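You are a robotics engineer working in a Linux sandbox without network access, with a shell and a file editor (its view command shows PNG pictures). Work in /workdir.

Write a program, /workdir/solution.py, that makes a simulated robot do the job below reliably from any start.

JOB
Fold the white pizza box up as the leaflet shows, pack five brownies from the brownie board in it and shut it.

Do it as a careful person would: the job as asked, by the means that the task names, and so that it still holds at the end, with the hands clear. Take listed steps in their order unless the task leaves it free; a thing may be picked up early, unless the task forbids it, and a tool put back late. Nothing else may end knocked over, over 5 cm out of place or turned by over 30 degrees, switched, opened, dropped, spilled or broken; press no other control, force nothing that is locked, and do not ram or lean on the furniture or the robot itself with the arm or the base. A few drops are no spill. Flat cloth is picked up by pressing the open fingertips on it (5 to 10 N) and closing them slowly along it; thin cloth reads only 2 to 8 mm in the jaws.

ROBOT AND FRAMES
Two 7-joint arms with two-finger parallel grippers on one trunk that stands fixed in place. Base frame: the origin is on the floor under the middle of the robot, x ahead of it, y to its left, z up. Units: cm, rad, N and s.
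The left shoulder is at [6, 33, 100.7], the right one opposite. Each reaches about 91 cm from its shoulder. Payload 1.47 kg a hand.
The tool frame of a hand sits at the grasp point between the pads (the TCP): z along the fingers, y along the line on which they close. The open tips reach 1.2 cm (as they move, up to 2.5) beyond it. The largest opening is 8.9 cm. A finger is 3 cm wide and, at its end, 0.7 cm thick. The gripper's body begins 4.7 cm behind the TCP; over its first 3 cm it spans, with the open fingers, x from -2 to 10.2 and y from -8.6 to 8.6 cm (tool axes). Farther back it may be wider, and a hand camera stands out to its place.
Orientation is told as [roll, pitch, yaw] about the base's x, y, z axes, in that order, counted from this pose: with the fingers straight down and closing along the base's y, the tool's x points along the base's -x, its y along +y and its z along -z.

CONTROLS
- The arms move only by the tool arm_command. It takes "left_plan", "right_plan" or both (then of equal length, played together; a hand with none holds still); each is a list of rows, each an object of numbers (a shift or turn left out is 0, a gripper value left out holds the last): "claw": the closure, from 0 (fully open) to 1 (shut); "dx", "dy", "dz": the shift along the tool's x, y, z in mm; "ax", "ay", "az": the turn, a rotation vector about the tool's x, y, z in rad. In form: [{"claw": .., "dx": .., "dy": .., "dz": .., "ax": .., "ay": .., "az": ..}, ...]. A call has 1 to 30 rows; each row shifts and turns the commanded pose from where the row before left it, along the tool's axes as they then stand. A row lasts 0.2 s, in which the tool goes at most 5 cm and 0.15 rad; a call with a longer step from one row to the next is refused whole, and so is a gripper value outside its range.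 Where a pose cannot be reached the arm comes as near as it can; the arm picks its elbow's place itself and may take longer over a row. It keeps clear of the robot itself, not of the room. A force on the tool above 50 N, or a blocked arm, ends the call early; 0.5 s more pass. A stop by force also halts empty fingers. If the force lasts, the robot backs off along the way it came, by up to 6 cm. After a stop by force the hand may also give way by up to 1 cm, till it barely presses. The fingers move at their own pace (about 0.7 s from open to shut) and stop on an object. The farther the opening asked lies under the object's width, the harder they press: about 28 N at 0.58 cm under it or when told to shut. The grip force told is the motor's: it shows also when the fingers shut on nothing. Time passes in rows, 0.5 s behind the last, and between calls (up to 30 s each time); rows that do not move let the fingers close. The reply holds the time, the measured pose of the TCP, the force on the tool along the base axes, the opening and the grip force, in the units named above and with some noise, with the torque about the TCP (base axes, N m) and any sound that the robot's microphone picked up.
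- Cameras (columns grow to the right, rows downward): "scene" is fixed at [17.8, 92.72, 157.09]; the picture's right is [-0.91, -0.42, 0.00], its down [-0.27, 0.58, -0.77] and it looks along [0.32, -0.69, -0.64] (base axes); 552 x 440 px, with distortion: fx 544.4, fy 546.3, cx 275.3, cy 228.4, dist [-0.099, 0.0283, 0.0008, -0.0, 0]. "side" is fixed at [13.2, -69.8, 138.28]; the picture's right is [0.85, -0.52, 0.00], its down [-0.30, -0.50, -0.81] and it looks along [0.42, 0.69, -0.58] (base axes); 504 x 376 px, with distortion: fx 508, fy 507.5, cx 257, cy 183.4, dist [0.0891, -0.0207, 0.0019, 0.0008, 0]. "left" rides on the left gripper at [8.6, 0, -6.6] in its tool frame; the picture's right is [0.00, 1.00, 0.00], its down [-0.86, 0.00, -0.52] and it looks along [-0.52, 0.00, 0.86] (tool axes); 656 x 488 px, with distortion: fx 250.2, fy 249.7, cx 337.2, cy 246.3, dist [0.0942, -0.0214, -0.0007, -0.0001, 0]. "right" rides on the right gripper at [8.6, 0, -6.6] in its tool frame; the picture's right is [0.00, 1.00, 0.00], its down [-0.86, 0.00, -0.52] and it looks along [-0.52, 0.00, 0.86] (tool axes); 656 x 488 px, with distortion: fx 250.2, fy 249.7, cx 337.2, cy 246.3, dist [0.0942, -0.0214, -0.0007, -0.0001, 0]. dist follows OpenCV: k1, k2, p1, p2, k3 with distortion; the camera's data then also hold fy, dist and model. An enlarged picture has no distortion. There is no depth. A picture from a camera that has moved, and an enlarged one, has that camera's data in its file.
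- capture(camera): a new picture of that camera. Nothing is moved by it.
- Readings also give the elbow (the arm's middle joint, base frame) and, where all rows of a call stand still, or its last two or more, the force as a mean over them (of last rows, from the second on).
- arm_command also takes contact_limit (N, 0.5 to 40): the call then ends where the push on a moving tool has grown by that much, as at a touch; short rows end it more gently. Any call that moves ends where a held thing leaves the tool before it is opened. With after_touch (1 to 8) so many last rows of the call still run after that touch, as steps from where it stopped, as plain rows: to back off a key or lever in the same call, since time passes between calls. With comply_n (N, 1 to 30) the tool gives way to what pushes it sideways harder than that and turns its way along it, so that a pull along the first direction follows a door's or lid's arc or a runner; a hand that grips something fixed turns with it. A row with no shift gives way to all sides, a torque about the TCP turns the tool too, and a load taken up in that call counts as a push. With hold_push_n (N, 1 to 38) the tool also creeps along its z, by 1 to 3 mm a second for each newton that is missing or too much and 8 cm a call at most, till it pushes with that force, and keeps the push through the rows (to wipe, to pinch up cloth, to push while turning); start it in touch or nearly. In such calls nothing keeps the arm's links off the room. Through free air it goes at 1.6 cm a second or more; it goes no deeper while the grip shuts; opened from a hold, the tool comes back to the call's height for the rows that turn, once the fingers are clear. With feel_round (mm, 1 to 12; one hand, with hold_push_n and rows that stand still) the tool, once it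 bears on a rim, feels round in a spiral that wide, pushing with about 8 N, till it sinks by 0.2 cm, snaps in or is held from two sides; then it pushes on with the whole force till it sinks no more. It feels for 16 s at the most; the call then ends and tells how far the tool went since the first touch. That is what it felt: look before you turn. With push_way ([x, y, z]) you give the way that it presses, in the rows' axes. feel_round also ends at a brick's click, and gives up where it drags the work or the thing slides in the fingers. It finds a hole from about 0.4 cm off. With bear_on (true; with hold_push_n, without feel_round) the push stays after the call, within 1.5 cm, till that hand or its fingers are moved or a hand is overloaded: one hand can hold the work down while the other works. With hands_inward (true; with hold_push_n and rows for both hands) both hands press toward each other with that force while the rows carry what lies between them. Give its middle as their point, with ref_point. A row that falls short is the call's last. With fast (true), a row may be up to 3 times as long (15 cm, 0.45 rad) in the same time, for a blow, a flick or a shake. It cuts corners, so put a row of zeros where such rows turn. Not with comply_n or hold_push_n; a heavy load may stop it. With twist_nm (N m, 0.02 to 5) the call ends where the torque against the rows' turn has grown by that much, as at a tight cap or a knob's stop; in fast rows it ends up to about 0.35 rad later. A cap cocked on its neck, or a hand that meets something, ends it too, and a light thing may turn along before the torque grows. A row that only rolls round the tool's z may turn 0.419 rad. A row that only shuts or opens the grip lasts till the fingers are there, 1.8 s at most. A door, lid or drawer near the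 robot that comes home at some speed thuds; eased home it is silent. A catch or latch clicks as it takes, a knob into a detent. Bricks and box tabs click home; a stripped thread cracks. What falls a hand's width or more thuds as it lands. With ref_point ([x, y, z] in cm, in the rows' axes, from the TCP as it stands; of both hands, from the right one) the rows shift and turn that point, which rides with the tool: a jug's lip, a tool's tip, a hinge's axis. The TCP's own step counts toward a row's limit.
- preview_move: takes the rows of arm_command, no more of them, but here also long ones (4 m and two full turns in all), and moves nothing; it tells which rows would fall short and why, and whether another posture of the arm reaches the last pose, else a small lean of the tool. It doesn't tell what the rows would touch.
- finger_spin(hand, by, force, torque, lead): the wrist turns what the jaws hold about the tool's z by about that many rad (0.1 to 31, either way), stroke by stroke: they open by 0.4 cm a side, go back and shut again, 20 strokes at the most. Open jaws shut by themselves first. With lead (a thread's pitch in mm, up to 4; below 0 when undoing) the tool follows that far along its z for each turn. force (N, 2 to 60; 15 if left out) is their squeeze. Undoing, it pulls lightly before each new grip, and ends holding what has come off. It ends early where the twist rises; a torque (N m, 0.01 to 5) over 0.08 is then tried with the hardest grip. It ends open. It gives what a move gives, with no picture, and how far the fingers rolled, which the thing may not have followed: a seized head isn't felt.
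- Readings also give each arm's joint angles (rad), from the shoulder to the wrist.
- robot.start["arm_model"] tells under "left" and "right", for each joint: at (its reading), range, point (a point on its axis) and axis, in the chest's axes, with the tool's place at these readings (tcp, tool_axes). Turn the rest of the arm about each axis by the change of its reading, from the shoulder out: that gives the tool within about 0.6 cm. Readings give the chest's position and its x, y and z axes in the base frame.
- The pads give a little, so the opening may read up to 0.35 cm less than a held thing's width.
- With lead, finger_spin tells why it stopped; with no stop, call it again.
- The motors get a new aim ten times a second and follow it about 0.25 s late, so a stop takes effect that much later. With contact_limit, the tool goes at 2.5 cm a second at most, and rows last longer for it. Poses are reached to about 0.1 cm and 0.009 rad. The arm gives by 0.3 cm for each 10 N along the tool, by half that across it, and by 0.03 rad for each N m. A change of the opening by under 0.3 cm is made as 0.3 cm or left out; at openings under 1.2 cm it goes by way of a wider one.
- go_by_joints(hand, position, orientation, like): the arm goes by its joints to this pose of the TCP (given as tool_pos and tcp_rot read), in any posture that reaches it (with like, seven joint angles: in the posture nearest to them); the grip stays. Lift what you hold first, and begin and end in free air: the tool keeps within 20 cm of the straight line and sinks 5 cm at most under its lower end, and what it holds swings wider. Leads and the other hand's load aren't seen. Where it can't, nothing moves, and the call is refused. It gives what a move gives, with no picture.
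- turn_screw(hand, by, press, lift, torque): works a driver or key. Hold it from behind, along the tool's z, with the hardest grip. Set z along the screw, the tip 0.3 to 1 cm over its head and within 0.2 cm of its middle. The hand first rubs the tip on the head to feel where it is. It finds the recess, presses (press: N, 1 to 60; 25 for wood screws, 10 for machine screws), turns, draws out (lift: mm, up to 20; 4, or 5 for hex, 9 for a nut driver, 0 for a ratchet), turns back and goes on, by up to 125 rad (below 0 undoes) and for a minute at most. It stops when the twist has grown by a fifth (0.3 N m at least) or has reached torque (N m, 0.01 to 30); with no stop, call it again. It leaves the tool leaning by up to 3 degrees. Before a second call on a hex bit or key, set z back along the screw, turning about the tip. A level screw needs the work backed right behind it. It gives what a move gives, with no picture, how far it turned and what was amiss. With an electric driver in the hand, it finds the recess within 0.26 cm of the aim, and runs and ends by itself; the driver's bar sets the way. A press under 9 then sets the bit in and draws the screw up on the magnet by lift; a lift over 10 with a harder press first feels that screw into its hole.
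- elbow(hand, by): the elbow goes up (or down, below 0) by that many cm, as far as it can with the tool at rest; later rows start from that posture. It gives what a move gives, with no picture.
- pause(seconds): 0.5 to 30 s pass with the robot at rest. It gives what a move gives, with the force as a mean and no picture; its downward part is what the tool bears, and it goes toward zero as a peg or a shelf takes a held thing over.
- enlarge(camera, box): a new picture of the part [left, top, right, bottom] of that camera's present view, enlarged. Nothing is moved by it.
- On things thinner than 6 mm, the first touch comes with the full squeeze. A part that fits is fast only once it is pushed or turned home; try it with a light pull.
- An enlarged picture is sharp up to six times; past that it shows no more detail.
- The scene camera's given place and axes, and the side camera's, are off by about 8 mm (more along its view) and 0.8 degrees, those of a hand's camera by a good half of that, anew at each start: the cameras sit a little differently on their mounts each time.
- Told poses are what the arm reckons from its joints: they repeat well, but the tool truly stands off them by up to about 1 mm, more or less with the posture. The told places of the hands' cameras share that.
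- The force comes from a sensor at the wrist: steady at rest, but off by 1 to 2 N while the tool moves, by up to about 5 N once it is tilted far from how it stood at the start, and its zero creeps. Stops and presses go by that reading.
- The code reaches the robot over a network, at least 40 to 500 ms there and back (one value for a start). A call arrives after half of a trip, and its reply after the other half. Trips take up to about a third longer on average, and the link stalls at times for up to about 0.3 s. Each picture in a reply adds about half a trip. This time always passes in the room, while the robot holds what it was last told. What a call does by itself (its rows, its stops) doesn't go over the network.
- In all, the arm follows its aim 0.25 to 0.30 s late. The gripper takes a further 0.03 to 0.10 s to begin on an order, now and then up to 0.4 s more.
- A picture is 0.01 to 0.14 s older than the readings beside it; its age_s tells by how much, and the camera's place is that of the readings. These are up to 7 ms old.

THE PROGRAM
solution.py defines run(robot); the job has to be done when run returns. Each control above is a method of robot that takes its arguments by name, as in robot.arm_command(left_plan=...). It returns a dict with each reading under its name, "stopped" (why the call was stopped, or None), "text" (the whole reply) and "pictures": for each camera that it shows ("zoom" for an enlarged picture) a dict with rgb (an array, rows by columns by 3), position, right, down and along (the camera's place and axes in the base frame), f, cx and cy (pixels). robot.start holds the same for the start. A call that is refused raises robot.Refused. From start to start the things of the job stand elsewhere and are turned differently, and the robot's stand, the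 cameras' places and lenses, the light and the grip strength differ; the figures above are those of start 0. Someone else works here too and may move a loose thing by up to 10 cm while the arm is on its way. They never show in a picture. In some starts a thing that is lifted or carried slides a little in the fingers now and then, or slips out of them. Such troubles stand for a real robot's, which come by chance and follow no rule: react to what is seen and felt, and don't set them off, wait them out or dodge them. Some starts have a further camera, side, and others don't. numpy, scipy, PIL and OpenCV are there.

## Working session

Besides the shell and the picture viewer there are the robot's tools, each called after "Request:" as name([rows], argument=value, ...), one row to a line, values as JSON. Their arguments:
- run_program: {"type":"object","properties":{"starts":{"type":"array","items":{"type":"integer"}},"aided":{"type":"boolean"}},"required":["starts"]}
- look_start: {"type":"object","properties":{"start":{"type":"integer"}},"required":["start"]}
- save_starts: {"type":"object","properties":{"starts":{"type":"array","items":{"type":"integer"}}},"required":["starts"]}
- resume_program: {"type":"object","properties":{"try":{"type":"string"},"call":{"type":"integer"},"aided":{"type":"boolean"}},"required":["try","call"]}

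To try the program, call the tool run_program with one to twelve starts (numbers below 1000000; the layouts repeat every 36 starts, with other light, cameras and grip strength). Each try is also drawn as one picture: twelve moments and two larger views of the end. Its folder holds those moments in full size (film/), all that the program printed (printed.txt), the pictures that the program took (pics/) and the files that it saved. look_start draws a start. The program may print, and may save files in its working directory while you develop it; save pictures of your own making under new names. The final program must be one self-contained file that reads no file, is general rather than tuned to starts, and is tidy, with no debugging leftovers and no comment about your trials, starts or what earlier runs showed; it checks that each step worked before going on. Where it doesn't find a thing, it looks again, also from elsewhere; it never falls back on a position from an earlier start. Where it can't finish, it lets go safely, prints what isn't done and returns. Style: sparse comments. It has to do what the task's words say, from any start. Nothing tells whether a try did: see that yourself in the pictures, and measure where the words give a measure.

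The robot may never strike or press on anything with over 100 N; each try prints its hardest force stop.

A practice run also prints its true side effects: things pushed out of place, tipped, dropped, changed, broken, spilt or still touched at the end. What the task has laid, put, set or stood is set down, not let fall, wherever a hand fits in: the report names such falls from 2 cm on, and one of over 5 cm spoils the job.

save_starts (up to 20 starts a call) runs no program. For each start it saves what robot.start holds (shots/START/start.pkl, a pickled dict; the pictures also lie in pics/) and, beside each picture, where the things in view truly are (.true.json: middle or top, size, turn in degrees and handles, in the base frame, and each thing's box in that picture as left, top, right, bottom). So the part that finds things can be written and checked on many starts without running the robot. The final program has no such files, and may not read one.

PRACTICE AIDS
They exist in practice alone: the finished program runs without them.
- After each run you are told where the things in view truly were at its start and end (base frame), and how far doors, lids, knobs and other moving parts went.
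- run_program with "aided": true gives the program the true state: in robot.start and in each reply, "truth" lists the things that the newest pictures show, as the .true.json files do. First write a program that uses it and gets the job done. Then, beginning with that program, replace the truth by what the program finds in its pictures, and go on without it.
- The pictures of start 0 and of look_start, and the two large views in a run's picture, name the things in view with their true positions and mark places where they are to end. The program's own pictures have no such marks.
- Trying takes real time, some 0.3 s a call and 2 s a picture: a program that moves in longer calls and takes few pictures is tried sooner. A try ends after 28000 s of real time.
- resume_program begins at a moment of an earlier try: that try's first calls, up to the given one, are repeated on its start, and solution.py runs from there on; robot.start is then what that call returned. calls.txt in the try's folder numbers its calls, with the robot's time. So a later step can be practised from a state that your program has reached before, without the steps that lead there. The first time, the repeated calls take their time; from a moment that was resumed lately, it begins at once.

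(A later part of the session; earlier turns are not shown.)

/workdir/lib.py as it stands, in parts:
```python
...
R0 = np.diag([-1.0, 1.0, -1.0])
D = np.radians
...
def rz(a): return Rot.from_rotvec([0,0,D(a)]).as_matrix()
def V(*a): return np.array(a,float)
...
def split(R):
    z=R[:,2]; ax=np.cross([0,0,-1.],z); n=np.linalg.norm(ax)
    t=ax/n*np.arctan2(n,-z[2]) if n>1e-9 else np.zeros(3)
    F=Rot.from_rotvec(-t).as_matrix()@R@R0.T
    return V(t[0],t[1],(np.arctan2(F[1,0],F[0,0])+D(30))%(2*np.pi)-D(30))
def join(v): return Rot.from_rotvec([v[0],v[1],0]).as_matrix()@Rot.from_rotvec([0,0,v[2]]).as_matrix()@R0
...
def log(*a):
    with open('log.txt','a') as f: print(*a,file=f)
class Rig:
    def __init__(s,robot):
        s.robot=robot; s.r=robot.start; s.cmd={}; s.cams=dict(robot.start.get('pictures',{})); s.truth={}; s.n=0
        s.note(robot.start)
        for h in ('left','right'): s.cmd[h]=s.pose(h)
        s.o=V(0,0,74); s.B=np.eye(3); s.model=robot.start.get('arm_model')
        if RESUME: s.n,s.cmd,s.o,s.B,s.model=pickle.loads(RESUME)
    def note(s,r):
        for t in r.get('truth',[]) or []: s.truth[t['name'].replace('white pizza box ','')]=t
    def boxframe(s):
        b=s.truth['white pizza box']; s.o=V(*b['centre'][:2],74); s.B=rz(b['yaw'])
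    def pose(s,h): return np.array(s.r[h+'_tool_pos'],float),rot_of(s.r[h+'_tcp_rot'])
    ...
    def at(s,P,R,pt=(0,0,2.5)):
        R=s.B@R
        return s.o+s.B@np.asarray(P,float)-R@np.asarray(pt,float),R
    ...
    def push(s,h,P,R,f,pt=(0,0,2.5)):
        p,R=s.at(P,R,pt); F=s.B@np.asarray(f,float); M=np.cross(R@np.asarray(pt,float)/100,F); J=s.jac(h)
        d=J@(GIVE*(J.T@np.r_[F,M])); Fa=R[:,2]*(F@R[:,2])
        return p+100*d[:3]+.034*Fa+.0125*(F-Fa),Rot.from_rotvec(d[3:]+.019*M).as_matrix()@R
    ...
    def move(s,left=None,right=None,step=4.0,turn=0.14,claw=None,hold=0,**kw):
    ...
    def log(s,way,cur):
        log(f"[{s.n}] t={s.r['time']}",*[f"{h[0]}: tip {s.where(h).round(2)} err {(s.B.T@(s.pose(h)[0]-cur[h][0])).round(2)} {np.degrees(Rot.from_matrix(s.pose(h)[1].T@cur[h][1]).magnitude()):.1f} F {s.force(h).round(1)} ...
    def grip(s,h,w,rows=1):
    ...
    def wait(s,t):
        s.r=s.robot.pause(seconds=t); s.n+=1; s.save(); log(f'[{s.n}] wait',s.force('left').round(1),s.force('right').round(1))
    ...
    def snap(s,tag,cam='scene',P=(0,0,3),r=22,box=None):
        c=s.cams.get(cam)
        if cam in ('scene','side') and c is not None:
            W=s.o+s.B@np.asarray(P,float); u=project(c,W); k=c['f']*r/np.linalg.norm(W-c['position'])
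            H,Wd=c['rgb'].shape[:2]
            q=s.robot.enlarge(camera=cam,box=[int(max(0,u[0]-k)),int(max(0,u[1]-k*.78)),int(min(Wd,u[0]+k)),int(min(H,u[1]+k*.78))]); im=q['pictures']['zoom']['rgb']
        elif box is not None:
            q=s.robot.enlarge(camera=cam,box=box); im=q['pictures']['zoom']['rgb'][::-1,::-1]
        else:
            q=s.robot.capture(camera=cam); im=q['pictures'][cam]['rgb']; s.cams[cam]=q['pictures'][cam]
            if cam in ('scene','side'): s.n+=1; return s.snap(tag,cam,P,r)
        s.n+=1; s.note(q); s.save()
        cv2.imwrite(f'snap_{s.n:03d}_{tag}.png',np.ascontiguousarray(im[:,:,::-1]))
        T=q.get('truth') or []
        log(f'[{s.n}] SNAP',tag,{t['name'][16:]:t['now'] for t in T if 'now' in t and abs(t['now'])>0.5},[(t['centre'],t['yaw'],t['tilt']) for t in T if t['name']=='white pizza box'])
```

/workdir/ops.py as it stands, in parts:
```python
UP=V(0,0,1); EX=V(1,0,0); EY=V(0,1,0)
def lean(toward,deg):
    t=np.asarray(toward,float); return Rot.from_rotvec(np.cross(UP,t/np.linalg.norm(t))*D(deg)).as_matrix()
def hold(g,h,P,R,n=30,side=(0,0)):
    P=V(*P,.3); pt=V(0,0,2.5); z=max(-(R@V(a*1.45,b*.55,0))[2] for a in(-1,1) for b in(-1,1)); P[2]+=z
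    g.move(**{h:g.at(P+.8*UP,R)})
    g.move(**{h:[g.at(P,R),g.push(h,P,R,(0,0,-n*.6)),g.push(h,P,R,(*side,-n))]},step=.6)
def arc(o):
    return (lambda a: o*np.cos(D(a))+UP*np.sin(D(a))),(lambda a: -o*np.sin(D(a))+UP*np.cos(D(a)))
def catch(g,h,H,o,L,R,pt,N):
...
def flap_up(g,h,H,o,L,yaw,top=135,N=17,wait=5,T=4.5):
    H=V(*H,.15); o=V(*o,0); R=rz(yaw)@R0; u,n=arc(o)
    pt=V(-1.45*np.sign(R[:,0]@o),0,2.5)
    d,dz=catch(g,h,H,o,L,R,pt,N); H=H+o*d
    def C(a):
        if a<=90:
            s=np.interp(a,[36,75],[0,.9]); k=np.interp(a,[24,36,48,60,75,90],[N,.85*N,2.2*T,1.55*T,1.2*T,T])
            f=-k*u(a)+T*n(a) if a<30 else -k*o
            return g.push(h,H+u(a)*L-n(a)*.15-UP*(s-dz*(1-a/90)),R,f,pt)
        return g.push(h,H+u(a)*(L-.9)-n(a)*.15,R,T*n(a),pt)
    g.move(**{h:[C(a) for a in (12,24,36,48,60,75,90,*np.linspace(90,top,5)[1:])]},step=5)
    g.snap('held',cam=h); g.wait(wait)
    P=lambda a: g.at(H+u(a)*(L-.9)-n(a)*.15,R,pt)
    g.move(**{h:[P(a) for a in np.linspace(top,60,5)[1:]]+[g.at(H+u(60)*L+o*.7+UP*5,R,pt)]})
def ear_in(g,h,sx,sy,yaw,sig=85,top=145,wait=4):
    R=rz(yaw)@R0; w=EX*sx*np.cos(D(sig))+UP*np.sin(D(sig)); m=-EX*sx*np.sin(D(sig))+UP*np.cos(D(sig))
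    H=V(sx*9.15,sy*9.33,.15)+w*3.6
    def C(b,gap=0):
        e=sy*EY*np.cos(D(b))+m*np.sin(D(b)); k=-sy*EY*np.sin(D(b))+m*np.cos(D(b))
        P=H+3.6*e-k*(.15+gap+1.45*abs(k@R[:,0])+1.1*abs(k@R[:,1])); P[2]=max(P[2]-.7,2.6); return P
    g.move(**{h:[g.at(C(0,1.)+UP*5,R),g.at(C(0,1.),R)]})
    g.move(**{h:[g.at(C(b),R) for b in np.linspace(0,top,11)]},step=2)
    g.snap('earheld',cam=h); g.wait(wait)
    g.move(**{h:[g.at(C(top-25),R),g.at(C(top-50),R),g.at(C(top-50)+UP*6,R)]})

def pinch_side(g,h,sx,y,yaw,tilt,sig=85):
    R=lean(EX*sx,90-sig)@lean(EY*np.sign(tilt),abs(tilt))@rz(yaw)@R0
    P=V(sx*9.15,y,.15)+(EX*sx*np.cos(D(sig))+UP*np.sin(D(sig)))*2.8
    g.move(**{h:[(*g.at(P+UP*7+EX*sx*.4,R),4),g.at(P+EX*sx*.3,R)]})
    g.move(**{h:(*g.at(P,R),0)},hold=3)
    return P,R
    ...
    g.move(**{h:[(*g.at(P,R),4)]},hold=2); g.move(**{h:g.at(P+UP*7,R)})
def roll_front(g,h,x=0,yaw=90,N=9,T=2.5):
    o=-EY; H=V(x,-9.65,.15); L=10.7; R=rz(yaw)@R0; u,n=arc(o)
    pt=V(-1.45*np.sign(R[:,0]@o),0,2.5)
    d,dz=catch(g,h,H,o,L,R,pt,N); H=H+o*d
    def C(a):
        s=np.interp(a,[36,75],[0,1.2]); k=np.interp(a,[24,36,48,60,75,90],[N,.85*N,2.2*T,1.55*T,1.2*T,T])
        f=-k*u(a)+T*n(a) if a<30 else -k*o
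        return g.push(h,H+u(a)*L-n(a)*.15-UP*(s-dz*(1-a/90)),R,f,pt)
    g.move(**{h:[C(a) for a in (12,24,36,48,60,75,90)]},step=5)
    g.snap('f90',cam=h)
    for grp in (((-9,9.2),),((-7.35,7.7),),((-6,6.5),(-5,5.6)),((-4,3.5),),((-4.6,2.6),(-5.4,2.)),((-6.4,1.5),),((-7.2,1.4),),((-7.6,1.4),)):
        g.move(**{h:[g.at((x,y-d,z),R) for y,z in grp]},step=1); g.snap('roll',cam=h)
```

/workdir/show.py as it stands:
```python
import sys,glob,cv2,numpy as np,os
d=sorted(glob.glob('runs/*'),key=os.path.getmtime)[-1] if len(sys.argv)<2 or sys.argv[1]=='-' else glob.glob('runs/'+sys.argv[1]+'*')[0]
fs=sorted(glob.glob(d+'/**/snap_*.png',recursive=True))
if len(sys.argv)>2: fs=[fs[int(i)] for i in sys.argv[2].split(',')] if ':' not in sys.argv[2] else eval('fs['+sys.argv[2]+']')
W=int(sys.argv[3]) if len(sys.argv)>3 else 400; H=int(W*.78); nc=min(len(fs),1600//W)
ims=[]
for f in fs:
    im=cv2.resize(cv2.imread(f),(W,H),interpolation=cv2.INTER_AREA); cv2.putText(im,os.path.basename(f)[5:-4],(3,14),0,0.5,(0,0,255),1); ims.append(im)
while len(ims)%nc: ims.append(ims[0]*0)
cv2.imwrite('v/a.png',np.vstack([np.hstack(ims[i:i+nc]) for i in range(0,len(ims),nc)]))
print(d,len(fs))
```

Request:
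resume_program(try="021_start24", call=22, aided=true)

```text
start 24: the program ran to its end; ended at 110 s after 46 calls; force stops 0; side effects: sale box is still touched; picture: runs/022_start24/film.png
truly, at the start (base frame, cm): white pizza box middle [52.1, 10.0, 74.1], turned 0.0 degrees; brownie middle [64.8, -31.1, 75.9], turned 97.0 degrees; white pizza box inside top [52.1, 10.1, 74.3], turned 0.0 degrees; brownie middle [63.6, -23.8, 75.9], turned 105.0 degrees; brownie middle [56.5, -32.5, 75.9], turned 96.0 degrees; brownie middle [47.5, -30.3, 75.9], turned 100.0 degrees; brownie middle [55.2, -25.2, 75.9], turned 102.0 degrees; white pizza box left side middle [40.4, 9.9, 74.1], turned to 0.0 degrees (shut 90.0, open 0.0); white pizza box left back ear middle [40.4, 22.1, 74.1], turned to 0.0 degrees (shut 90.0, open 0.0); white pizza box left front ear middle [40.5, -2.3, 74.1], turned to -0.0 degrees (shut 90.0, open 0.0); white pizza box back wall middle [52.1, 22.2, 74.1], turned to -0.0 degrees (shut 90.0, open 0.0); white pizza box front wall middle [52.2, -2.3, 74.1], turned to -0.0 degrees (shut 90.0, open 0.0); white pizza box wall top middle [52.2, -5.1, 74.1], turned to -0.0 degrees (shut 90.0, open 0.0); white pizza box right side middle [63.8, 10.0, 74.1], turned to 0.0 degrees (shut 90.0, open 0.0); white pizza box inner wall middle [52.2, -8.0, 74.1], turned to 0.0 degrees (shut 90.0, open 0.0); white pizza box right back ear middle [63.8, 22.2, 74.1], turned to 0.0 degrees (shut 90.0, open 0.0)
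truly, at the end (base frame, cm): white pizza box middle [51.8, 9.4, 74.1], turned 0.0 degrees; brownie middle [64.8, -31.1, 75.9], turned 97.0 degrees; white pizza box inside top [51.8, 9.6, 74.3], turned 0.0 degrees; brownie middle [63.6, -23.8, 75.9], turned 105.0 degrees; brownie middle [56.5, -32.5, 75.9], turned 96.0 degrees; brownie middle [47.5, -30.3, 75.9], turned 100.0 degrees; brownie middle [55.2, -25.2, 75.9], turned 102.0 degrees; white pizza box back wall middle [51.8, 21.6, 74.1], turned to 0.0 degrees (shut 90.0, open 0.0); white pizza box front wall middle [51.8, -2.8, 74.2], turned to 2.1 degrees (shut 90.0, open 0.0); white pizza box left front ear middle [45.0, -0.2, 77.3], turned to 84.4 degrees (shut 90.0, open 0.0); white pizza box right front ear middle [58.6, -0.4, 77.2], turned to 80.7 degrees (shut 90.0, open 0.0); white pizza box wall top middle [51.8, -5.7, 74.3], turned to -1.3 degrees (shut 90.0, open 0.0); white pizza box left back ear middle [42.2, 21.6, 76.7], turned to 0.7 degrees (shut 90.0, open 0.0); white pizza box right back ear middle [61.5, 21.6, 76.6], turned to -1.1 degrees (shut 90.0, open 0.0); white pizza box inner wall middle [51.8, -8.6, 74.3], turned to -0.9 degrees (shut 90.0, open 0.0); white pizza box left side middle [42.1, 9.4, 76.7], turned to 78.0 degrees (shut 90.0, open 0.0)
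truly, parts that move: white pizza box left side turns from 90 (shut) to 0 (open) degrees: 0 at the start, 0 to 134.3 on the way, 78 at the end; white pizza box left back ear turns from 90 (shut) to 0 (open) degrees: 0 at the start, -0.3 to 1 on the way, 0.7 at the end; white pizza box left front ear turns from 90 (shut) to 0 (open) degrees: -0 at the start, -0.4 to 146.6 on the way, 84.4 at the end; white pizza box back wall turns from 90 (shut) to 0 (open) degrees: -0 at the start, -0.1 to -0 on the way, 0 at the end; white pizza box front wall turns from 90 (shut) to 0 (open) degrees: -0 at the start, -0 to 2.1 on the way, 2.1 at the end; white pizza box wall top turns from 90 (shut) to 0 (open) degrees: -0 at the start, -1.3 to -0 on the way, -1.3 at the end; white pizza box right side turns from 90 (shut) to 0 (open) degrees: 0 at the start, 0 to 135.2 on the way, 78.4 at the end; white pizza box inner wall turns from 90 (shut) to 0 (open) degrees: 0 at the start, -0.9 to 0 on the way, -0.9 at the end
```

```bash
cd /workdir; ./L | cut -c1-330; python3 show.py
```

```text
[23] t=52.2 l: tip [-9.09  7.25 11.91] err [-0.09  0.26 -0.1 ] 0.3 F [ 1.6 -0.1 -1.1] w 0.0 r: tip [-11.02 -13.    11.93] err [-0.02  0.   -0.07] 0.2 F [ 0.3  0.  -0.2] w 0.0 
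[24] t=53.4 l: tip [-9.81  6.2   2.84] err [-0.12  0.21 -0.1 ] 0.2 F [ 1.5  0.2 -1.5] w 4.0 
[25] t=54.9 l: tip [-9.49  6.17  2.83] err [-0.11  0.18 -0.12] 0.3 F [ 1.6  0.3 -1.4] w 0.29 
[26] t=56.4 r: tip [-11.8  -12.83   2.79] err [-0.1   0.1  -0.05] 0.2 F [-0.2  0.2 -0.2] w 0.0 
[27] t=59.2 r: tip [-5.94 -7.41  3.31] err [-0.07  0.05 -0.04] 0.0 F [ 0.5 -0.2  0.1] w 0.0 
[28] SNAP earheld {'left front ear': 146.6, 'left back ear': 1.0, 'left side': 84.5, 'right front ear': -1.3} [([52.0, 9.4, 74.2], 0.0, 0)]
[29] wait [ 1.2  0.2 -1.3] [ 0.8 -0.1 -0.2]
[30] t=65.5 r: tip [ -5.79 -10.73   9.31] err [-0.05 -0.03 -0.05] 0.1 F [ 0.1  0.  -0.2] w 0.0 
[31] t=67.1 l: tip [-9.49  6.15  2.82] err [-0.11  0.16 -0.12] 0.3 F [ 1.7  0.1 -1.2] w 4.0 
[32] t=68.3 l: tip [-9.49  6.21  9.85] err [-0.1   0.21 -0.09] 0.1 F [ 2.  -0.1 -1.2] w 4.0 
[33] SNAP ear {'left front ear': 84.5, 'left back ear': 0.7, 'left side': 78.2, 'right front ear': -1.3} [([52.0, 9.3, 74.2], 0.0, 0)]
[34] t=71.4 l: tip [9.58 6.19 2.9 ] err [-0.12  0.19 -0.04] 0.2 F [ 1.7 -0.2 -1.5] w 4.0 
[35] t=72.8 l: tip [9.31 6.14 2.94] err [-0.08  0.15  0.  ] 0.1 F [ 1.8  0.  -0.2] w 0.29 
[36] t=75.1 r: tip [ 11.62 -12.97   2.8 ] err [-0.08 -0.04 -0.04] 0.1 F [ 0.2  0.1 -0.5] w 0.0 
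[37] t=77.9 r: tip [ 5.8  -7.49  3.27] err [-0.07 -0.03 -0.08] 0.1 F [-0.2 -0.2  0. ] w 0.0 
[38] SNAP earheld {'right front ear': 140.4, 'right back ear': -1.1, 'right side': 84.7, 'left front ear': 84.4} [([51.8, 9.4, 74.2], 0.0, 0)]
[39] wait [ 2.3  0.4 -1.5] [-0.3  0.1 -0.4]
[40] t=84.2 r: tip [  5.66 -10.75   9.26] err [-0.08 -0.05 -0.1 ] 0.1 F [ 0.3  0.4 -0.8] w 0.0 
[41] t=85.8 l: tip [9.27 6.15 2.94] err [-0.12  0.16  0.  ] 0.1 F [ 1.8 -0.1 -1.5] w 4.0 
[42] t=86.9 l: tip [9.18 6.18 9.81] err [-0.21  0.18 -0.13] 0.2 F [ 1.7 -0.5 -2.2] w 4.0 
[43] SNAP ear {'right front ear': 80.7, 'right back ear': -1.1, 'right side': 78.5, 'left front ear': 84.4} [([51.8, 9.4, 74.2], 0.0, 0)]
[44] t=90.4 l: tip [-0.12  7.1   9.99] err [-0.13  0.1  -0.02] 0.2 F [ 1.4  0.1 -1.1] w 0.0 r: tip [ -0.08 -20.05   9.88] err [-0.08 -0.05 -0.12] 0.1 F [ 0.2  0.5 -0.5] w 0.0 
[45] t=91.9 l: tip [-0.18  7.12  1.29] err [-0.18  0.12 -0.09] 0.0 F [ 1.6  0.1 -1.1] w 0.0 
[46] t=93.7 l: tip [-0.12  7.22  0.3 ] err [0.45 0.05 1.14] 1.2 F [ 3.3  0.6 21.3] w 0.0 
[47] t=95.2 r: tip [ -0.14 -22.66   0.62] err [-0.14 -0.06 -0.08] 0.1 F [ 0.1  0.2 -0.3] w 0.0 
[48] t=96.8 r: tip [ -0.17 -21.89  -0.05] err [-0.02 -0.75 -0.08] 0.9 F [ 0.  -9.9  2.6] w 0.0 
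  edge [ -0.17 -20.44  -0.05] [ -0.1 -10.1   2.9]
[49] t=98.9 r: tip [ -0.14 -11.17   9.58] err [-0.12 -0.03 -0.11] 0.3 F [ 0.1  0.2 -0.4] w 0.0 
[50] SNAP f90 {'left back ear': 0.7, 'right back ear': -1.1, 'left front ear': 84.4, 'right front ear': 80.7, 'front wall': 2.1, 'wall top': -1.3, 'left side': 78.0, 'right side': 78.4} [([51.8, 9.4, 74.1], 0.0, 0)]
[51] t=100.4 r: tip [-0.06 -9.2   9.04] err [-0.06 -0.12 -0.16] 0.2 F [ 0.   0.2 -0.3] w 0.0 
[52] SNAP roll {'left back ear': 0.7, 'right back ear': -1.1, 'left front ear': 84.4, 'right front ear': 80.7, 'front wall': 2.1, 'wall top': -1.3, 'left side': 78.0, 'right side': 78.4} [([51.8, 9.4, 74.1], 0.0, 0)]
[53] t=101.8 r: tip [-0.15 -7.43  7.62] err [-0.15  0.   -0.08] 0.2 F [ 0.2  0.1 -0.5] w 0.0 
[54] SNAP roll {'left front ear': 84.4, 'right front ear': 80.7, 'left back ear': 0.7, 'right back ear': -1.1, 'front wall': 2.1, 'wall top': -1.3, 'left side': 78.0, 'right side': 78.4} [([51.8, 9.4, 74.1], 0.0, 0)]
[55] t=103.4 r: tip [-0.12 -5.15  5.46] err [-0.12 -0.07 -0.14] 0.2 F [ 0.1  0.3 -0.4] w 0.0 
[56] SNAP roll {'left front ear': 84.4, 'right front ear': 80.7, 'left back ear': 0.7, 'front wall': 2.1, 'right back ear': -1.1, 'left side': 78.0, 'right side': 78.4, 'wall top': -1.3} [([51.8, 9.4, 74.1], 0.0, 0)]
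[57] t=104.9 r: tip [-0.11 -4.15  3.36] err [-0.11 -0.07 -0.14] 0.2 F [ 0.1  0.1 -0.3] w 0.0 
[58] SNAP roll {'left front ear': 84.4, 'right front ear': 80.7, 'front wall': 2.1, 'left back ear': 0.7, 'right back ear': -1.1, 'left side': 78.0, 'right side': 78.4, 'wall top': -1.3} [([51.8, 9.4, 74.1], 0.0, 0)]
[59] t=106.3 r: tip [-0.13 -5.51  1.92] err [-0.13 -0.03 -0.08] 0.2 F [ 0.   0.3 -0.2] w 0.0 
[60] SNAP roll {'front wall': 2.1, 'left front ear': 84.4, 'right front ear': 80.7, 'left back ear': 0.7, 'wall top': -1.3, 'right back ear': -1.1, 'left side': 78.0, 'right side': 78.4} [([51.8, 9.4, 74.1], 0.0, 0)]
[61] t=107.5 r: tip [-0.19 -6.57  1.32] err [-0.18 -0.09 -0.18] 0.2 F [-0.1  0.1 -0.5] w 0.0 
[62] SNAP roll {'front wall': 2.1, 'left front ear': 84.4, 'right front ear': 80.7, 'wall top': -1.3, 'left back ear': 0.7, 'right back ear': -1.1, 'left side': 78.0, 'right side': 78.4} [([51.8, 9.4, 74.1], 0.0, 0)]
[63] t=108.6 r: tip [-0.13 -7.36  1.28] err [-0.13 -0.08 -0.12] 0.2 F [ 0.1  0.2 -0.5] w 0.0 
[64] SNAP roll {'front wall': 2.1, 'left front ear': 84.4, 'right front ear': 80.7, 'wall top': -1.3, 'left back ear': 0.7, 'right back ear': -1.1, 'inner wall': -0.9, 'left side': 78.0} [([51.8, 9.4, 74.1], 0.0, 0)]
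[65] t=109.6 r: tip [-0.11 -7.71  1.28] err [-0.11 -0.03 -0.12] 0.2 F [ 0.1  0.2 -0.5] w 0.0 
[66] SNAP roll {'front wall': 2.1, 'left front ear': 84.4, 'right front ear': 80.7, 'wall top': -1.3, 'left back ear': 0.7, 'right back ear': -1.1, 'inner wall': -0.9, 'left side': 78.0} [([51.8, 9.4, 74.1], 0.0, 0)]
[68] SNAP end {'front wall': 2.1, 'left front ear': 84.4, 'right front ear': 80.7, 'wall top': -1.3, 'left back ear': 0.7, 'right back ear': -1.1, 'inner wall': -0.9, 'left side': 78.0} [([51.8, 9.4, 74.1], 0.0, 0)]
runs/022_start24 14
```

```bash
cd /workdir && python3 - <<'E'
s=open('lib.py').read()
s=s.replace("""        log(f'[{s.n}] SNAP',tag,{t['name'][16:]:t['now'] for t in T if 'now' in t and abs(t['now'])>0.5},""","""        log(f'[{s.n}] SNAP',tag,angles(T),""")
s=s.replace("class Rig:","""def angles(T): return ' '.join(sorted(f"{''.join(w[0] for w in t['name'][16:].split()) if t['name'][16:]!='lid' else 'lid'}={t['now']:.0f}" for t in T or [] if 'now' in t and abs(t['now'])>0.5))
class Rig:""")
s=s.replace("""(s.r['stopped'] or '')[:70],""","""(s.r['stopped'] or '')[:70],angles(s.r.get('truth')),""")
s=s.replace(""" err {(s.B.T@(s.pose(h)[0]-cur[h][0])).round(2)} {np.degrees(Rot.from_matrix(s.pose(h)[1].T@cur[h][1]).magnitude()):.1f} F""",""" F""")
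open('lib.py','w').write(s)
E
cat > e.py <<'E'
def run(robot):
    np.set_printoptions(suppress=True,linewidth=200)
    g=Rig(robot); h='right'
    o=-EY; H=V(0,-9.65,.15); L=10.7; R=rz(90)@R0; u,n=arc(o)
    pt=V(-1.45*np.sign(R[:,0]@o),0,2.5); N=7; T=2
    d,dz=catch(g,h,H,o,L,R,pt,N); H=H+o*d
    g.snap('c',cam=h)
    for a in (3,6,10,15,20,26,33):
        g.move(**{h:g.push(h,H+u(a)*L-n(a)*.15+UP*dz,R,-N*u(a)+T*n(a),pt)})
        if a in (6,15): g.snap('c',cam=h)
    g.snap('c',cam=h)
E
./B 022 46
```

```text
Tue Dec 29 01:56:39 2026
```

Request:
resume_program(try="022_start24", call=46, aided=true)

```text
start 24: the program ran to its end; ended at 104 s after 14 calls; force stops 0; side effects: sale box is still touched; picture: runs/023_start24/film.png
truly, at the start (base frame, cm): white pizza box middle [52.1, 10.0, 74.1], turned 0.0 degrees; brownie middle [64.8, -31.1, 75.9], turned 97.0 degrees; white pizza box inside top [52.1, 10.1, 74.3], turned 0.0 degrees; brownie middle [63.6, -23.8, 75.9], turned 105.0 degrees; brownie middle [56.5, -32.5, 75.9], turned 96.0 degrees; brownie middle [47.5, -30.3, 75.9], turned 100.0 degrees; brownie middle [55.2, -25.2, 75.9], turned 102.0 degrees; white pizza box left side middle [40.4, 9.9, 74.1], turned to 0.0 degrees (shut 90.0, open 0.0); white pizza box left back ear middle [40.4, 22.1, 74.1], turned to 0.0 degrees (shut 90.0, open 0.0); white pizza box left front ear middle [40.5, -2.3, 74.1], turned to -0.0 degrees (shut 90.0, open 0.0); white pizza box back wall middle [52.1, 22.2, 74.1], turned to -0.0 degrees (shut 90.0, open 0.0); white pizza box front wall middle [52.2, -2.3, 74.1], turned to -0.0 degrees (shut 90.0, open 0.0); white pizza box wall top middle [52.2, -5.1, 74.1], turned to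 -0.0 degrees (shut 90.0, open 0.0); white pizza box right side middle [63.8, 10.0, 74.1], turned to 0.0 degrees (shut 90.0, open 0.0); white pizza box inner wall middle [52.2, -8.0, 74.1], turned to 0.0 degrees (shut 90.0, open 0.0); white pizza box right back ear middle [63.8, 22.2, 74.1], turned to 0.0 degrees (shut 90.0, open 0.0)
truly, at the end (base frame, cm): white pizza box middle [51.8, 9.4, 74.1], turned 0.0 degrees; brownie middle [64.8, -31.1, 75.9], turned 97.0 degrees; white pizza box inside top [51.8, 9.6, 74.3], turned 0.0 degrees; brownie middle [63.6, -23.8, 75.9], turned 105.0 degrees; brownie middle [56.5, -32.5, 75.9], turned 96.0 degrees; brownie middle [47.5, -30.3, 75.9], turned 100.0 degrees; brownie middle [55.2, -25.2, 75.9], turned 102.0 degrees; white pizza box back wall middle [51.8, 21.6, 74.2], turned to 0.0 degrees (shut 90.0, open 0.0); white pizza box inner wall middle [51.8, -8.6, 74.2], turned to -0.0 degrees (shut 90.0, open 0.0); white pizza box wall top middle [51.8, -5.7, 74.2], turned to -0.2 degrees (shut 90.0, open 0.0); white pizza box left back ear middle [42.2, 21.6, 76.7], turned to 0.7 degrees (shut 90.0, open 0.0); white pizza box right back ear middle [61.5, 21.6, 76.6], turned to -1.1 degrees (shut 90.0, open 0.0); white pizza box front wall middle [51.8, -2.8, 74.2], turned to 0.3 degrees (shut 90.0, open 0.0); white pizza box left side middle [42.1, 9.4, 76.7], turned to 78.0 degrees (shut 90.0, open 0.0); white pizza box right side middle [61.5, 9.4, 76.7], turned to 78.4 degrees (shut 90.0, open 0.0); white pizza box left front ear middle [45.0, -0.2, 77.3], turned to 84.4 degrees (shut 90.0, open 0.0)
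truly, parts that move: white pizza box left side turns from 90 (shut) to 0 (open) degrees: 0 at the start, 0 to 84.7 on the way, 78 at the end; white pizza box left back ear turns from 90 (shut) to 0 (open) degrees: 0 at the start, -0.3 to 1 on the way, 0.7 at the end; white pizza box left front ear turns from 90 (shut) to 0 (open) degrees: -0 at the start, -0.3 to 146.6 on the way, 84.4 at the end; white pizza box back wall turns from 90 (shut) to 0 (open) degrees: -0 at the start, -0.1 to -0 on the way, 0 at the end; white pizza box front wall turns from 90 (shut) to 0 (open) degrees: -0 at the start, -0 to 12.8 on the way, 0.3 at the end; white pizza box wall top turns from 90 (shut) to 0 (open) degrees: -0 at the start, -0.2 to 8.4 on the way, -0.2 at the end; white pizza box right side turns from 90 (shut) to 0 (open) degrees: 0 at the start, 0 to 84.9 on the way, 78.4 at the end; white pizza box inner wall turns from 90 (shut) to 0 (open) degrees: 0 at the start, 0 to 7.5 on the way, -0 at the end
```

```bash
cd /workdir; ./L | cut -c1-330; head -c 1500 runs/022_start24/calls.txt
```

```text
[47] t=95.2 r: tip [ -0.14 -22.68   0.63] F [ 0.1  0.2 -0.3] w 0.0  lbe=1 lfe=84 ls=78 rbe=-1 rs=78
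[48] t=96.8 r: tip [ -0.15 -21.9   -0.06] F [-1.7 -8.8  4.7] w 0.0  lbe=1 lfe=84 ls=78 rbe=-1 rs=78
  edge [ -0.15 -20.45  -0.06] [-1.8 -9.   5. ]
[49] t=97.7 r: tip [ -0.15 -21.9   -0.06] F [ 0.4 -6.5  1.4] w 0.0  lbe=1 lfe=84 ls=78 rbe=-1 rs=78
  edge [ -0.15 -20.45  -0.06] [ 0.3 -6.7  1.7]
[50] SNAP c lbe=1 lfe=84 ls=78 rbe=-1 rs=78 [([51.8, 9.4, 74.1], 0.0, 0)]
[51] t=98.7 r: tip [ -0.13 -21.88   0.6 ] F [ 0.2 -6.6 -0.6] w 0.0  fw=3 iw=1 lbe=1 lfe=84 ls=78 rbe=-1 rs=78 wt=1
[52] t=99.6 r: tip [ -0.16 -21.79   1.15] F [-0.5 -6.4 -0.6] w 0.0  fw=4 iw=2 lbe=1 lfe=84 ls=78 rbe=-1 rs=78 wt=2
[53] SNAP c fw=4 iw=2 lbe=1 lfe=84 ls=78 rbe=-1 rs=78 wt=2 [([51.8, 9.4, 74.1], 0.0, 0)]
[54] t=100.6 r: tip [ -0.16 -21.67   1.92] F [ 0.5 -4.8 -0.2] w 0.0  fw=7 iw=4 lbe=1 lfe=84 ls=78 rbe=-1 rs=78 wt=4
[55] t=101.5 r: tip [ -0.16 -21.43   2.81] F [ 1.  -4.9 -0.2] w 0.0  fw=9 iw=6 lbe=1 lfe=84 ls=78 rbe=-1 rs=78 wt=7
[56] SNAP c fw=9 iw=6 lbe=1 lfe=84 ls=78 rbe=-1 rs=78 wt=7 [([51.8, 9.4, 74.1], 0.0, 0)]
[57] t=102.5 r: tip [ -0.18 -21.13   3.68] F [ 0.8 -3.4 -0.4] w 0.0  fw=13 iw=8 lbe=1 lfe=84 ls=78 rbe=-1 rs=78 wt=8
[58] t=103.4 r: tip [ -0.23 -20.44   4.75] F [ 0.1  0.4 -0.3] w 0.0  lbe=1 lfe=84 ls=78 rbe=-1 rs=78
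[59] t=104.2 r: tip [ -0.23 -19.81   5.87] F [ 0.2  0.3 -0.3] w 0.0  lbe=1 lfe=84 ls=78 rbe=-1 rs=78
[60] SNAP c lbe=1 lfe=84 ls=78 rbe=-1 rs=78 [([51.8, 9.4, 74.1], 0.0, 0)]
1 5.6 s arm_command
2 6.8 s arm_command
3 9.2 s arm_command
4 10.9 s arm_command
5 12.9 s arm_command
6 13.8 s arm_command
7 16.7 s arm_command
8 16.8 s capture
9 22.4 s pause
10 25.1 s arm_command
11 25.2 s capture
12 29.2 s arm_command
13 30.0 s arm_command
14 32.1 s arm_command
15 34.5 s arm_command
16 36.6 s arm_command
17 37.5 s arm_command
18 40.4 s arm_command
19 40.5 s capture
20 46.1 s pause
21 48.0 s arm_command
22 48.1 s capture
23 52.2 s arm_command
24 53.4 s arm_command
25 54.9 s arm_command
26 56.4 s arm_command
27 59.2 s arm_command
28 59.3 s capture
29 64.0 s pause
30 65.5 s arm_command
31 67.1 s arm_command
32 68.3 s arm_command
33 68.4 s capture
34 71.4 s arm_command
35 72.8 s arm_command
36 75.1 s arm_command
37 77.9 s arm_command
38 78.0 s capture
39 82.7 s pause
40 84.2 s arm_command
41 85.8 s arm_command
42 86.9 s arm_command
43 87.0 s capture
44 90.4 s arm_command
45 91.9 s arm_command
46 93.7 s arm_command
47 95.2 s arm_command
48 96.8 s arm_command
49 98.9 s arm_command
50 99.0 s capture
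51 100.4 s arm_command
52 100.5 s capture
53 101.8 s arm_command
54 101.9 s capture
55 103.4 s arm_command
56 103.5 s capture
57 104.9 s arm_command
58 105.0 s capture
59 106.3 s arm_command
60 106.4 s capture
61 107.5 s arm_command
62 107.6 s capture
63 108.6 s arm_command
64 108.7 s capture
65 109.6 s arm_command
66 109.7 s capture
67 109.9 s capture
68 110.0 s enlarge
```

```bash
cd /workdir && python3 - <<'E'
s=open('ops.py').read()
s=s[:s.index('def roll_front')]
s=s.replace("""    g.move(**{h:[C(a) for a in (12,24,36,48,60,75,90,*np.linspace(90,top,5)[1:])]},step=5)
    g.snap('held',cam=h); g.wait(wait)
""","""    g.move(**{h:[C(a) for a in (12,24,36,48,60,75,90,*np.linspace(90,top,5)[1:]) if a<=top]},step=5)
    g.wait(wait)
    if top<90:
        g.move(**{h:g.at(H+u(top)*L+o*2.5-UP*.8,R,pt)}); return
""").replace("g.snap('earheld',cam=h); ","")
s+='''
def roll_front(g,h,x=0,yaw=90):
    R=rz(yaw)@R0
    A=lambda y,z: g.at((x,y-1.45,z),R)
    g.move(**{h:A(-21.3,.3)})
    g.move(**{h:[A(-20.1,.3),A(-19.7,.9),A(-19.06,2.6),A(-17.84,4.6)]},step=1)
    g.move(**{h:[A(-16.08,6.5),A(-13.9,7.9)]},step=1.5)
    g.move(**{h:[A(-11.6,8.7),A(-9.6,9)]},step=1.5)
    g.snap('f90',cam=h)
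    for grp in (((-9,9.),),((-7.35,7.7),),((-6,6.5),(-5,5.6)),((-4,3.5),),((-4.6,2.6),(-5.4,2.)),((-6.4,1.5),),((-7.2,1.4),),((-7.6,1.4),)):
        g.move(**{h:[g.at((x,y,z),R) for y,z in grp]},step=1)
        if grp[0][1] in(3.5,1.5): g.snap('roll',cam=h)
'''
open('ops.py','w').write(s)
E
cat > e.py <<'E'
def run(robot):
    np.set_printoptions(suppress=True,linewidth=200)
    g=Rig(robot)
    LH=lean((0,1,0),30)@rz(0)@R0
    g.move(left=[g.at((0,7,2),LH),g.at((0,-3,8),LH),g.at((0,-12.8,8),LH)],right=g.at((0,-23,8),rz(90)@R0))
    hold(g,'left',(0,-12.8),LH,33,(0,-6))
    flap_up(g,'right',(0,-14.78),(0,-1),5.62,90,top=48,wait=2)
    g.move(left=[g.at((0,-12.8,8),LH),g.at((0,7,8),LH)]); g.boxframe()
    hold(g,'left',(0,7),LH,25)
    roll_front(g,'right')
    g.snap('end'); g.snap('end',cam='left')
E
./B 022 46
```

```text
Tue Dec 29 02:00:47 2026
```

Request:
resume_program(try="022_start24", call=46, aided=true)

```text
start 24: the program ran to its end; ended at 134 s after 29 calls; force stops 5, the hardest at 59 N; side effects: sale box is still touched; sale box inner is still touched; picture: runs/024_start24/film.png
truly, at the start (base frame, cm): white pizza box middle [52.1, 10.0, 74.1], turned 0.0 degrees; brownie middle [64.8, -31.1, 75.9], turned 97.0 degrees; white pizza box inside top [52.1, 10.1, 74.3], turned 0.0 degrees; brownie middle [63.6, -23.8, 75.9], turned 105.0 degrees; brownie middle [56.5, -32.5, 75.9], turned 96.0 degrees; brownie middle [47.5, -30.3, 75.9], turned 100.0 degrees; brownie middle [55.2, -25.2, 75.9], turned 102.0 degrees; white pizza box left side middle [40.4, 9.9, 74.1], turned to 0.0 degrees (shut 90.0, open 0.0); white pizza box left back ear middle [40.4, 22.1, 74.1], turned to 0.0 degrees (shut 90.0, open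 0.0); white pizza box left front ear middle [40.5, -2.3, 74.1], turned to -0.0 degrees (shut 90.0, open 0.0); white pizza box back wall middle [52.1, 22.2, 74.1], turned to -0.0 degrees (shut 90.0, open 0.0); white pizza box front wall middle [52.2, -2.3, 74.1], turned to -0.0 degrees (shut 90.0, open 0.0); white pizza box wall top middle [52.2, -5.1, 74.1], turned to -0.0 degrees (shut 90.0, open 0.0); white pizza box right side middle [63.8, 10.0, 74.1], turned to 0.0 degrees (shut 90.0, open 0.0); white pizza box inner wall middle [52.2, -8.0, 74.1], turned to 0.0 degrees (shut 90.0, open 0.0); white pizza box right back ear middle [63.8, 22.2, 74.1], turned to 0.0 degrees (shut 90.0, open 0.0)
truly, at the end (base frame, cm): white pizza box middle [51.6, 9.6, 74.1], turned 0.0 degrees; brownie middle [64.8, -31.1, 75.9], turned 97.0 degrees; white pizza box inside top [51.6, 9.8, 74.3], turned 0.0 degrees; brownie middle [63.6, -23.8, 75.9], turned 105.0 degrees; brownie middle [56.5, -32.5, 75.9], turned 96.0 degrees; brownie middle [47.5, -30.3, 75.9], turned 100.0 degrees; brownie middle [55.2, -25.2, 75.9], turned 102.0 degrees; white pizza box inner wall middle [51.6, 2.9, 79.7], turned to 67.9 degrees (shut 90.0, open 0.0); white pizza box back wall middle [51.7, 21.9, 74.1], turned to 0.0 degrees (shut 90.0, open 0.0); white pizza box wall top middle [51.6, 0.3, 79.6], turned to 24.4 degrees (shut 90.0, open 0.0); white pizza box front wall middle [51.6, 0.0, 76.7], turned to 91.4 degrees (shut 90.0, open 0.0); white pizza box right front ear middle [58.4, 0.6, 77.2], turned to 96.2 degrees (shut 90.0, open 0.0); white pizza box left front ear middle [44.8, 0.9, 77.2], turned to 100.4 degrees (shut 90.0, open 0.0); white pizza box right back ear middle [61.3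, 21.8, 76.6], turned to -1.1 degrees (shut 90.0, open 0.0); white pizza box left back ear middle [42.1, 21.8, 76.7], turned to 0.7 degrees (shut 90.0, open 0.0); white pizza box right side middle [61.2, 9.6, 76.7], turned to 79.6 degrees (shut 90.0, open 0.0)
truly, parts that move: white pizza box left side turns from 90 (shut) to 0 (open) degrees: 0 at the start, 0 to 78 on the way, 78 at the end; white pizza box left back ear turns from 90 (shut) to 0 (open) degrees: 0 at the start, 0 to 0.7 on the way, 0.7 at the end; white pizza box left front ear turns from 90 (shut) to 0 (open) degrees: -0 at the start, -0 to 118.1 on the way, 100.4 at the end; white pizza box back wall turns from 90 (shut) to 0 (open) degrees: -0 at the start, -0 to -0 on the way, 0 at the end; white pizza box front wall turns from 90 (shut) to 0 (open) degrees: -0 at the start, -0.1 to 95.3 on the way, 91.4 at the end; white pizza box wall top turns from 90 (shut) to 0 (open) degrees: -0 at the start, -0 to 32.1 on the way, 24.4 at the end; white pizza box right side turns from 90 (shut) to 0 (open) degrees: 0 at the start, 0 to 79.6 on the way, 79.6 at the end; white pizza box inner wall turns from 90 (shut) to 0 (open) degrees: 0 at the start, -0.1 to 68.1 on the way, 67.9 at the end
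```

```bash
cd /workdir; ./L | cut -c1-330; python3 show.py
```

```text
[47] t=95.8 l: tip [ -0.09 -12.6    7.98] F [ 2.   0.1 -1. ] w 0.0 r: tip [ -0.13 -23.05   7.89] F [ 0.1  0.3 -0.4] w 0.0  lfe=84 ls=78 rfe=81 rs=78
[48] t=97.0 l: tip [ -0.13 -12.68   1.35] F [ 1.5 -0.2 -1.2] w 0.0  lfe=84 ls=78 rfe=81 rs=78
[49] t=99.0 l: tip [ -0.1  -12.66   0.28] F [ 1.1  4.4 30.8] w 0.0  lfe=84 ls=78 rfe=81 rs=78
[50] t=100.5 r: tip [ -0.16 -22.72   0.61] F [ 0.1 -0.1 -0.3] w 0.0  lfe=84 ls=78 rfe=81 rs=78
[51] t=102.6 r: tip [ -0.16 -21.9   -0.04] F [ -0.2 -16.8   2.4] w 0.0  lfe=84 ls=78 rfe=81 rs=78
  edge [ -0.17 -20.45  -0.05] [ -0.3 -16.7   2.7]
[52] t=104.2 r: tip [ -0.1  -19.81   4.11] F [-1.  -6.7  3.2] w 0.0  iw=34 lfe=84 ls=78 rfe=81 rs=78 wt=21
[53] wait [ 1.2  5.  30.7] [-0.8 -6.2  3. ]
[54] t=108.5 r: tip [ -0.08 -22.59   3.38] F [ 0.   0.3 -0.4] w 0.0  iw=15 lfe=84 ls=78 rfe=81 rs=78 wt=6
[55] t=110.9 l: tip [-0.18  7.2   8.03] F [ 1.6  0.  -1.2] w 0.0  iw=15 lbe=1 ls=78 rbe=-1 rfe=81 rs=78 wt=6
[56] t=112.0 l: tip [-0.18  7.12  1.31] F [ 1.1 -0.1 -1. ] w 0.0  iw=15 lbe=1 ls=78 rbe=-1 rfe=81 rs=78 wt=6
[57] t=113.9 l: tip [-0.17  7.14  0.29] F [ 2.8 -0.2 22. ] w 0.0  iw=15 lbe=1 ls=78 rbe=-1 rfe=81 rs=78 wt=6
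[58] t=114.7 r: tip [ -0.06 -22.82   0.13] F [ 0.2  0.4 -0.3] w 0.0  iw=15 lbe=1 ls=78 rbe=-1 rfe=81 rs=78 wt=6
[59] t=117.0 r: tip [ -0.14 -19.41   4.44] F [ 0.2 -1.5 -0.9] w 0.0  fw=14 iw=27 lbe=1 lfe=84 rbe=-1 rfe=81 rs=78 wt=16
[60] t=118.4 r: tip [ -0.06 -15.42   7.75] F [-0.5 -1.8  0. ] w 0.0  fw=41 iw=30 lbe=1 lfe=84 rbe=-1 rfe=81 rs=78 wt=18
[61] t=119.9 r: tip [ -0.04 -11.16   8.89] F [ 0.7 -1.3  1.5] w 0.0  fw=71 iw=29 lbe=1 lfe=84 rbe=-1 rfe=84 rs=77 wt=18
[62] SNAP f90 fw=71 iw=29 lbe=1 lfe=84 rbe=-1 rfe=84 rs=77 wt=18 [([51.4, 9.5, 74.1], 0.0, 0)]
[63] t=121.3 r: tip [-0.13 -9.1   8.84] F [-0.3 -1.1  0.4] w 0.0  fw=87 iw=25 lbe=1 lfe=89 rbe=-1 rfe=89 rs=77 wt=15
[64] t=122.6 r: tip [-0.03 -7.46  7.73] F [-0.7 -1.8  3. ] w 0.0  fw=94 iw=33 lbe=1 lfe=107 rbe=-1 rfe=105 rs=76 wt=22
[65] t=124.1 r: tip [ 0.3  -5.4   6.32] F [ -1.5 -10.5  14.8] w 0.0  fw=95 iw=46 lbe=1 lfe=118 rbe=-1 rfe=114 rs=77 wt=32
[66] t=125.5 r: tip [ 0.67 -4.69  6.11] F [-1.8 -1.6  4.9] w 0.0 stopped in row 3 (right hand): the force on the tool passed its limit  fw=95 iw=52 lbe=1 lfe=117 rbe=-1 rfe=116 rs=78 wt=31 stops so far: 1, the hardest at 55 N
[67] SNAP roll fw=94 iw=52 lbe=1 lfe=117 rbe=-1 rfe=117 rs=78 wt=31 [([51.5, 9.6, 74.1], 0.0, 0)]
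[68] t=127.3 r: tip [ 0.82 -4.48  5.99] F [-0.9 -1.5  3.7] w 0.0 stopped in row 5 (right hand): the force on the tool passed its limit  fw=94 iw=53 lbe=1 lfe=117 rbe=-1 rfe=117 rs=79 wt=31 stops so far: 2, the hardest at 58 N
[69] t=129.1 r: tip [ 0.85 -4.48  5.89] F [-1.3 -2.   4.2] w 0.0 stopped in row 5 (right hand): the force on the tool passed its limit  fw=94 iw=57 lbe=1 lfe=115 rbe=-1 rfe=113 rs=79 wt=30 stops so far: 3, the hardest at 59 N
[70] SNAP roll fw=94 iw=56 lbe=1 lfe=114 rbe=-1 rfe=113 rs=79 wt=30 [([51.6, 9.6, 74.1], 0.0, 0)]
[71] t=131.2 r: tip [ 0.88 -4.53  5.92] F [-1.4 -1.6  4.6] w 0.0 stopped in row 6 (right hand): the force on the tool passed its limit  fw=93 iw=62 lbe=1 lfe=107 rbe=-1 rfe=104 rs=80 wt=27 stops so far: 4, the hardest at 59 N
[72] t=133.2 r: tip [ 0.9  -4.63  5.81] F [-1.7 -0.2  4.6] w 0.0 stopped in row 6 (right hand): the force on the tool passed its limit  fw=91 iw=68 lbe=1 lfe=101 rbe=-1 rfe=96 rs=80 wt=24 stops so far: 5, the hardest at 59 N
[74] SNAP end fw=91 iw=68 lbe=1 lfe=100 rbe=-1 rfe=96 rs=80 wt=24 [([51.6, 9.6, 74.1], 0.0, 0)]
[75] SNAP end fw=91 iw=68 lbe=1 lfe=100 rbe=-1 rfe=96 rs=80 wt=24 [([51.6, 9.6, 74.1], 0.0, 0)]
runs/024_start24 5
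```

View /workdir/v/a.png

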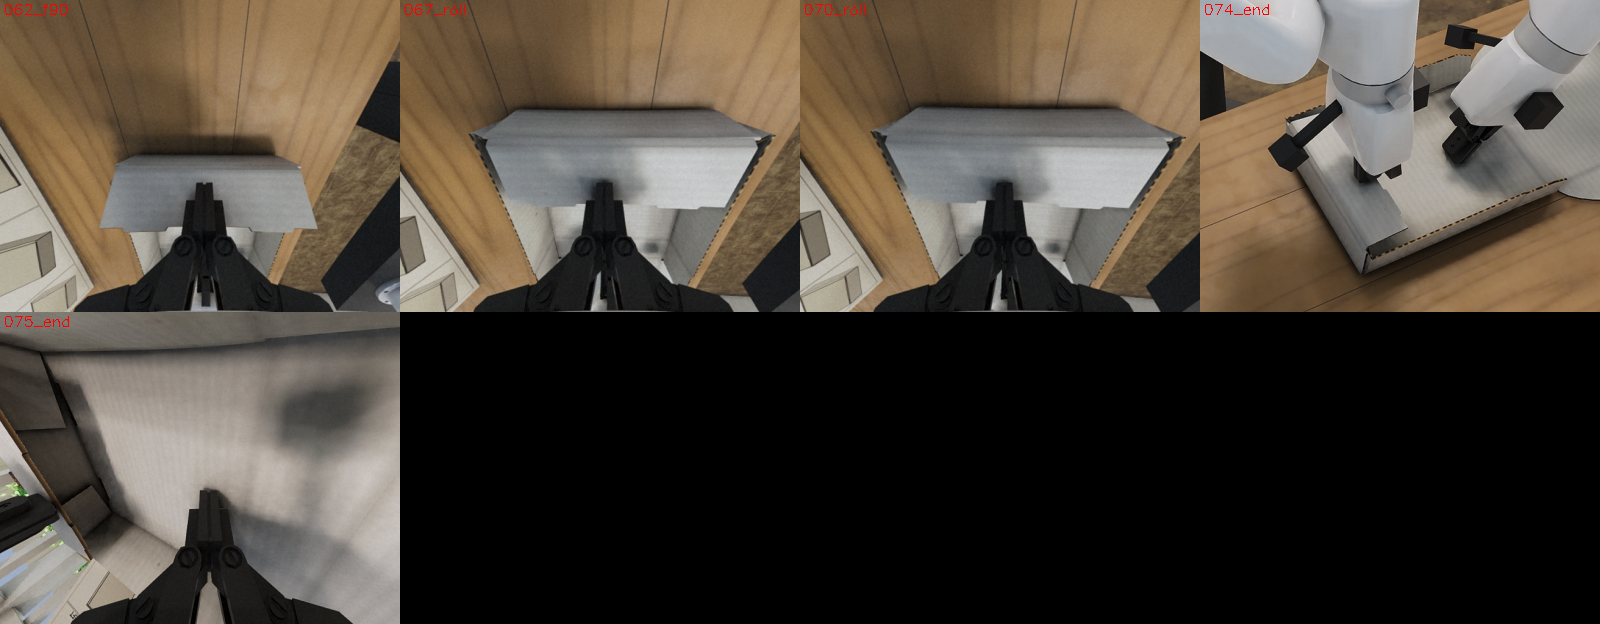

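```bash
cd /workdir && python3 - <<'E'
s=open('ops.py').read()
s=s[:s.index('def pinch_side')]
s+='''
def side_pose(g,sx,y,yaw,tilt,sig,up=0):
    R=lean(EX*sx,90-sig)@lean(EY*np.sign(tilt),abs(tilt))@rz(yaw)@R0
    return g.at(V(sx*9.15,y,.15+up)+(EX*sx*np.cos(D(sig))+UP*np.sin(D(sig)))*2.8,R)
def pinch_side(g,h,sx,y,yaw,tilt,sig=85):
    a=(g,sx,y,yaw,tilt)
    g.move(**{h:[(*side_pose(*a,80,7),4),side_pose(*a,80)]})
    g.move(**{h:(*side_pose(*a,sig),0)},hold=3)
    return a
def unpinch(g,h,a,sig=85):
    g.move(**{h:[(*side_pose(*a,sig),4)]},hold=2); g.move(**{h:side_pose(*a,sig,7)})
def roll_pose(g,y,z,xo,lead=0,sx=-1):
    tau=np.degrees(np.arcsin(np.clip((z-3.4)/8.9,0,1))); psi=sx*np.degrees(np.arcsin(lead/8.9/np.cos(D(tau))))
    R=rz(psi)@lean(EX*sx,tau)@rz(90)@R0; k=np.sign(R[0,1]*sx)
    pin=R@V(0,-k*4.6,1.2); out=min(sx*(R@V(a,k*4.45,1.2))[0] for a in(-1.4,1.4))
    return g.at((sx*(xo-out),y-pin[1],z-pin[2]),R,(0,0,0))
def roll_front(g,a):
    h='right'; A=lambda *b: roll_pose(g,*b)
    g.move(right=[(*A(-22.8,3,11.3),8.9),A(-22.8,.3,11.3)],hold=2)
    g.move(right=[A(y-1.45,z,11.3,l) for y,z,l in((-20.1,.3,0),(-19.7,.9,0),(-19.06,2.6,0),(-17.84,4.6,.5),(-16.08,6.5,1.5),(-13.9,7.9,2.2),(-11.6,8.5,2.8),(-9.2,8.6,3))],step=1.2)
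    g.move(right=A(-10.6,8.6,9.3,3),left=side_pose(*a,89),step=1)
    g.snap('f90',cam=h)
    for grp in (((-9,8.6,3),),((-7.35,7.7,2),),((-6,6.5,1),(-5,5.6,0)),((-4,3.5,0),),((-4.6,2.6,0),(-5.4,2.,0)),((-6.4,1.5,0),),((-7.2,1.4,0),),((-7.6,1.4,0),)):
        if g.move(**{h:[A(y,z,9.3,l) for y,z,l in grp]},step=1,contact_limit=25): break
        if grp[0][1] in(3.5,1.5): g.snap('roll',cam=h)
'''
open('ops.py','w').write(s)
E
cat > e.py <<'E'
def run(robot):
    np.set_printoptions(suppress=True,linewidth=200)
    g=Rig(robot)
    LH=lean((0,1,0),30)@rz(0)@R0
    g.move(left=[g.at((0,-12.8,8),LH),g.at((0,0,10),LH)]); g.boxframe()
    a=pinch_side(g,'left',1,5,90,35,80)
    roll_front(g,a)
    g.snap('end'); g.snap('end',cam='right')
E
./B 024 54
```

```text
Tue Dec 29 02:05:06 2026
```

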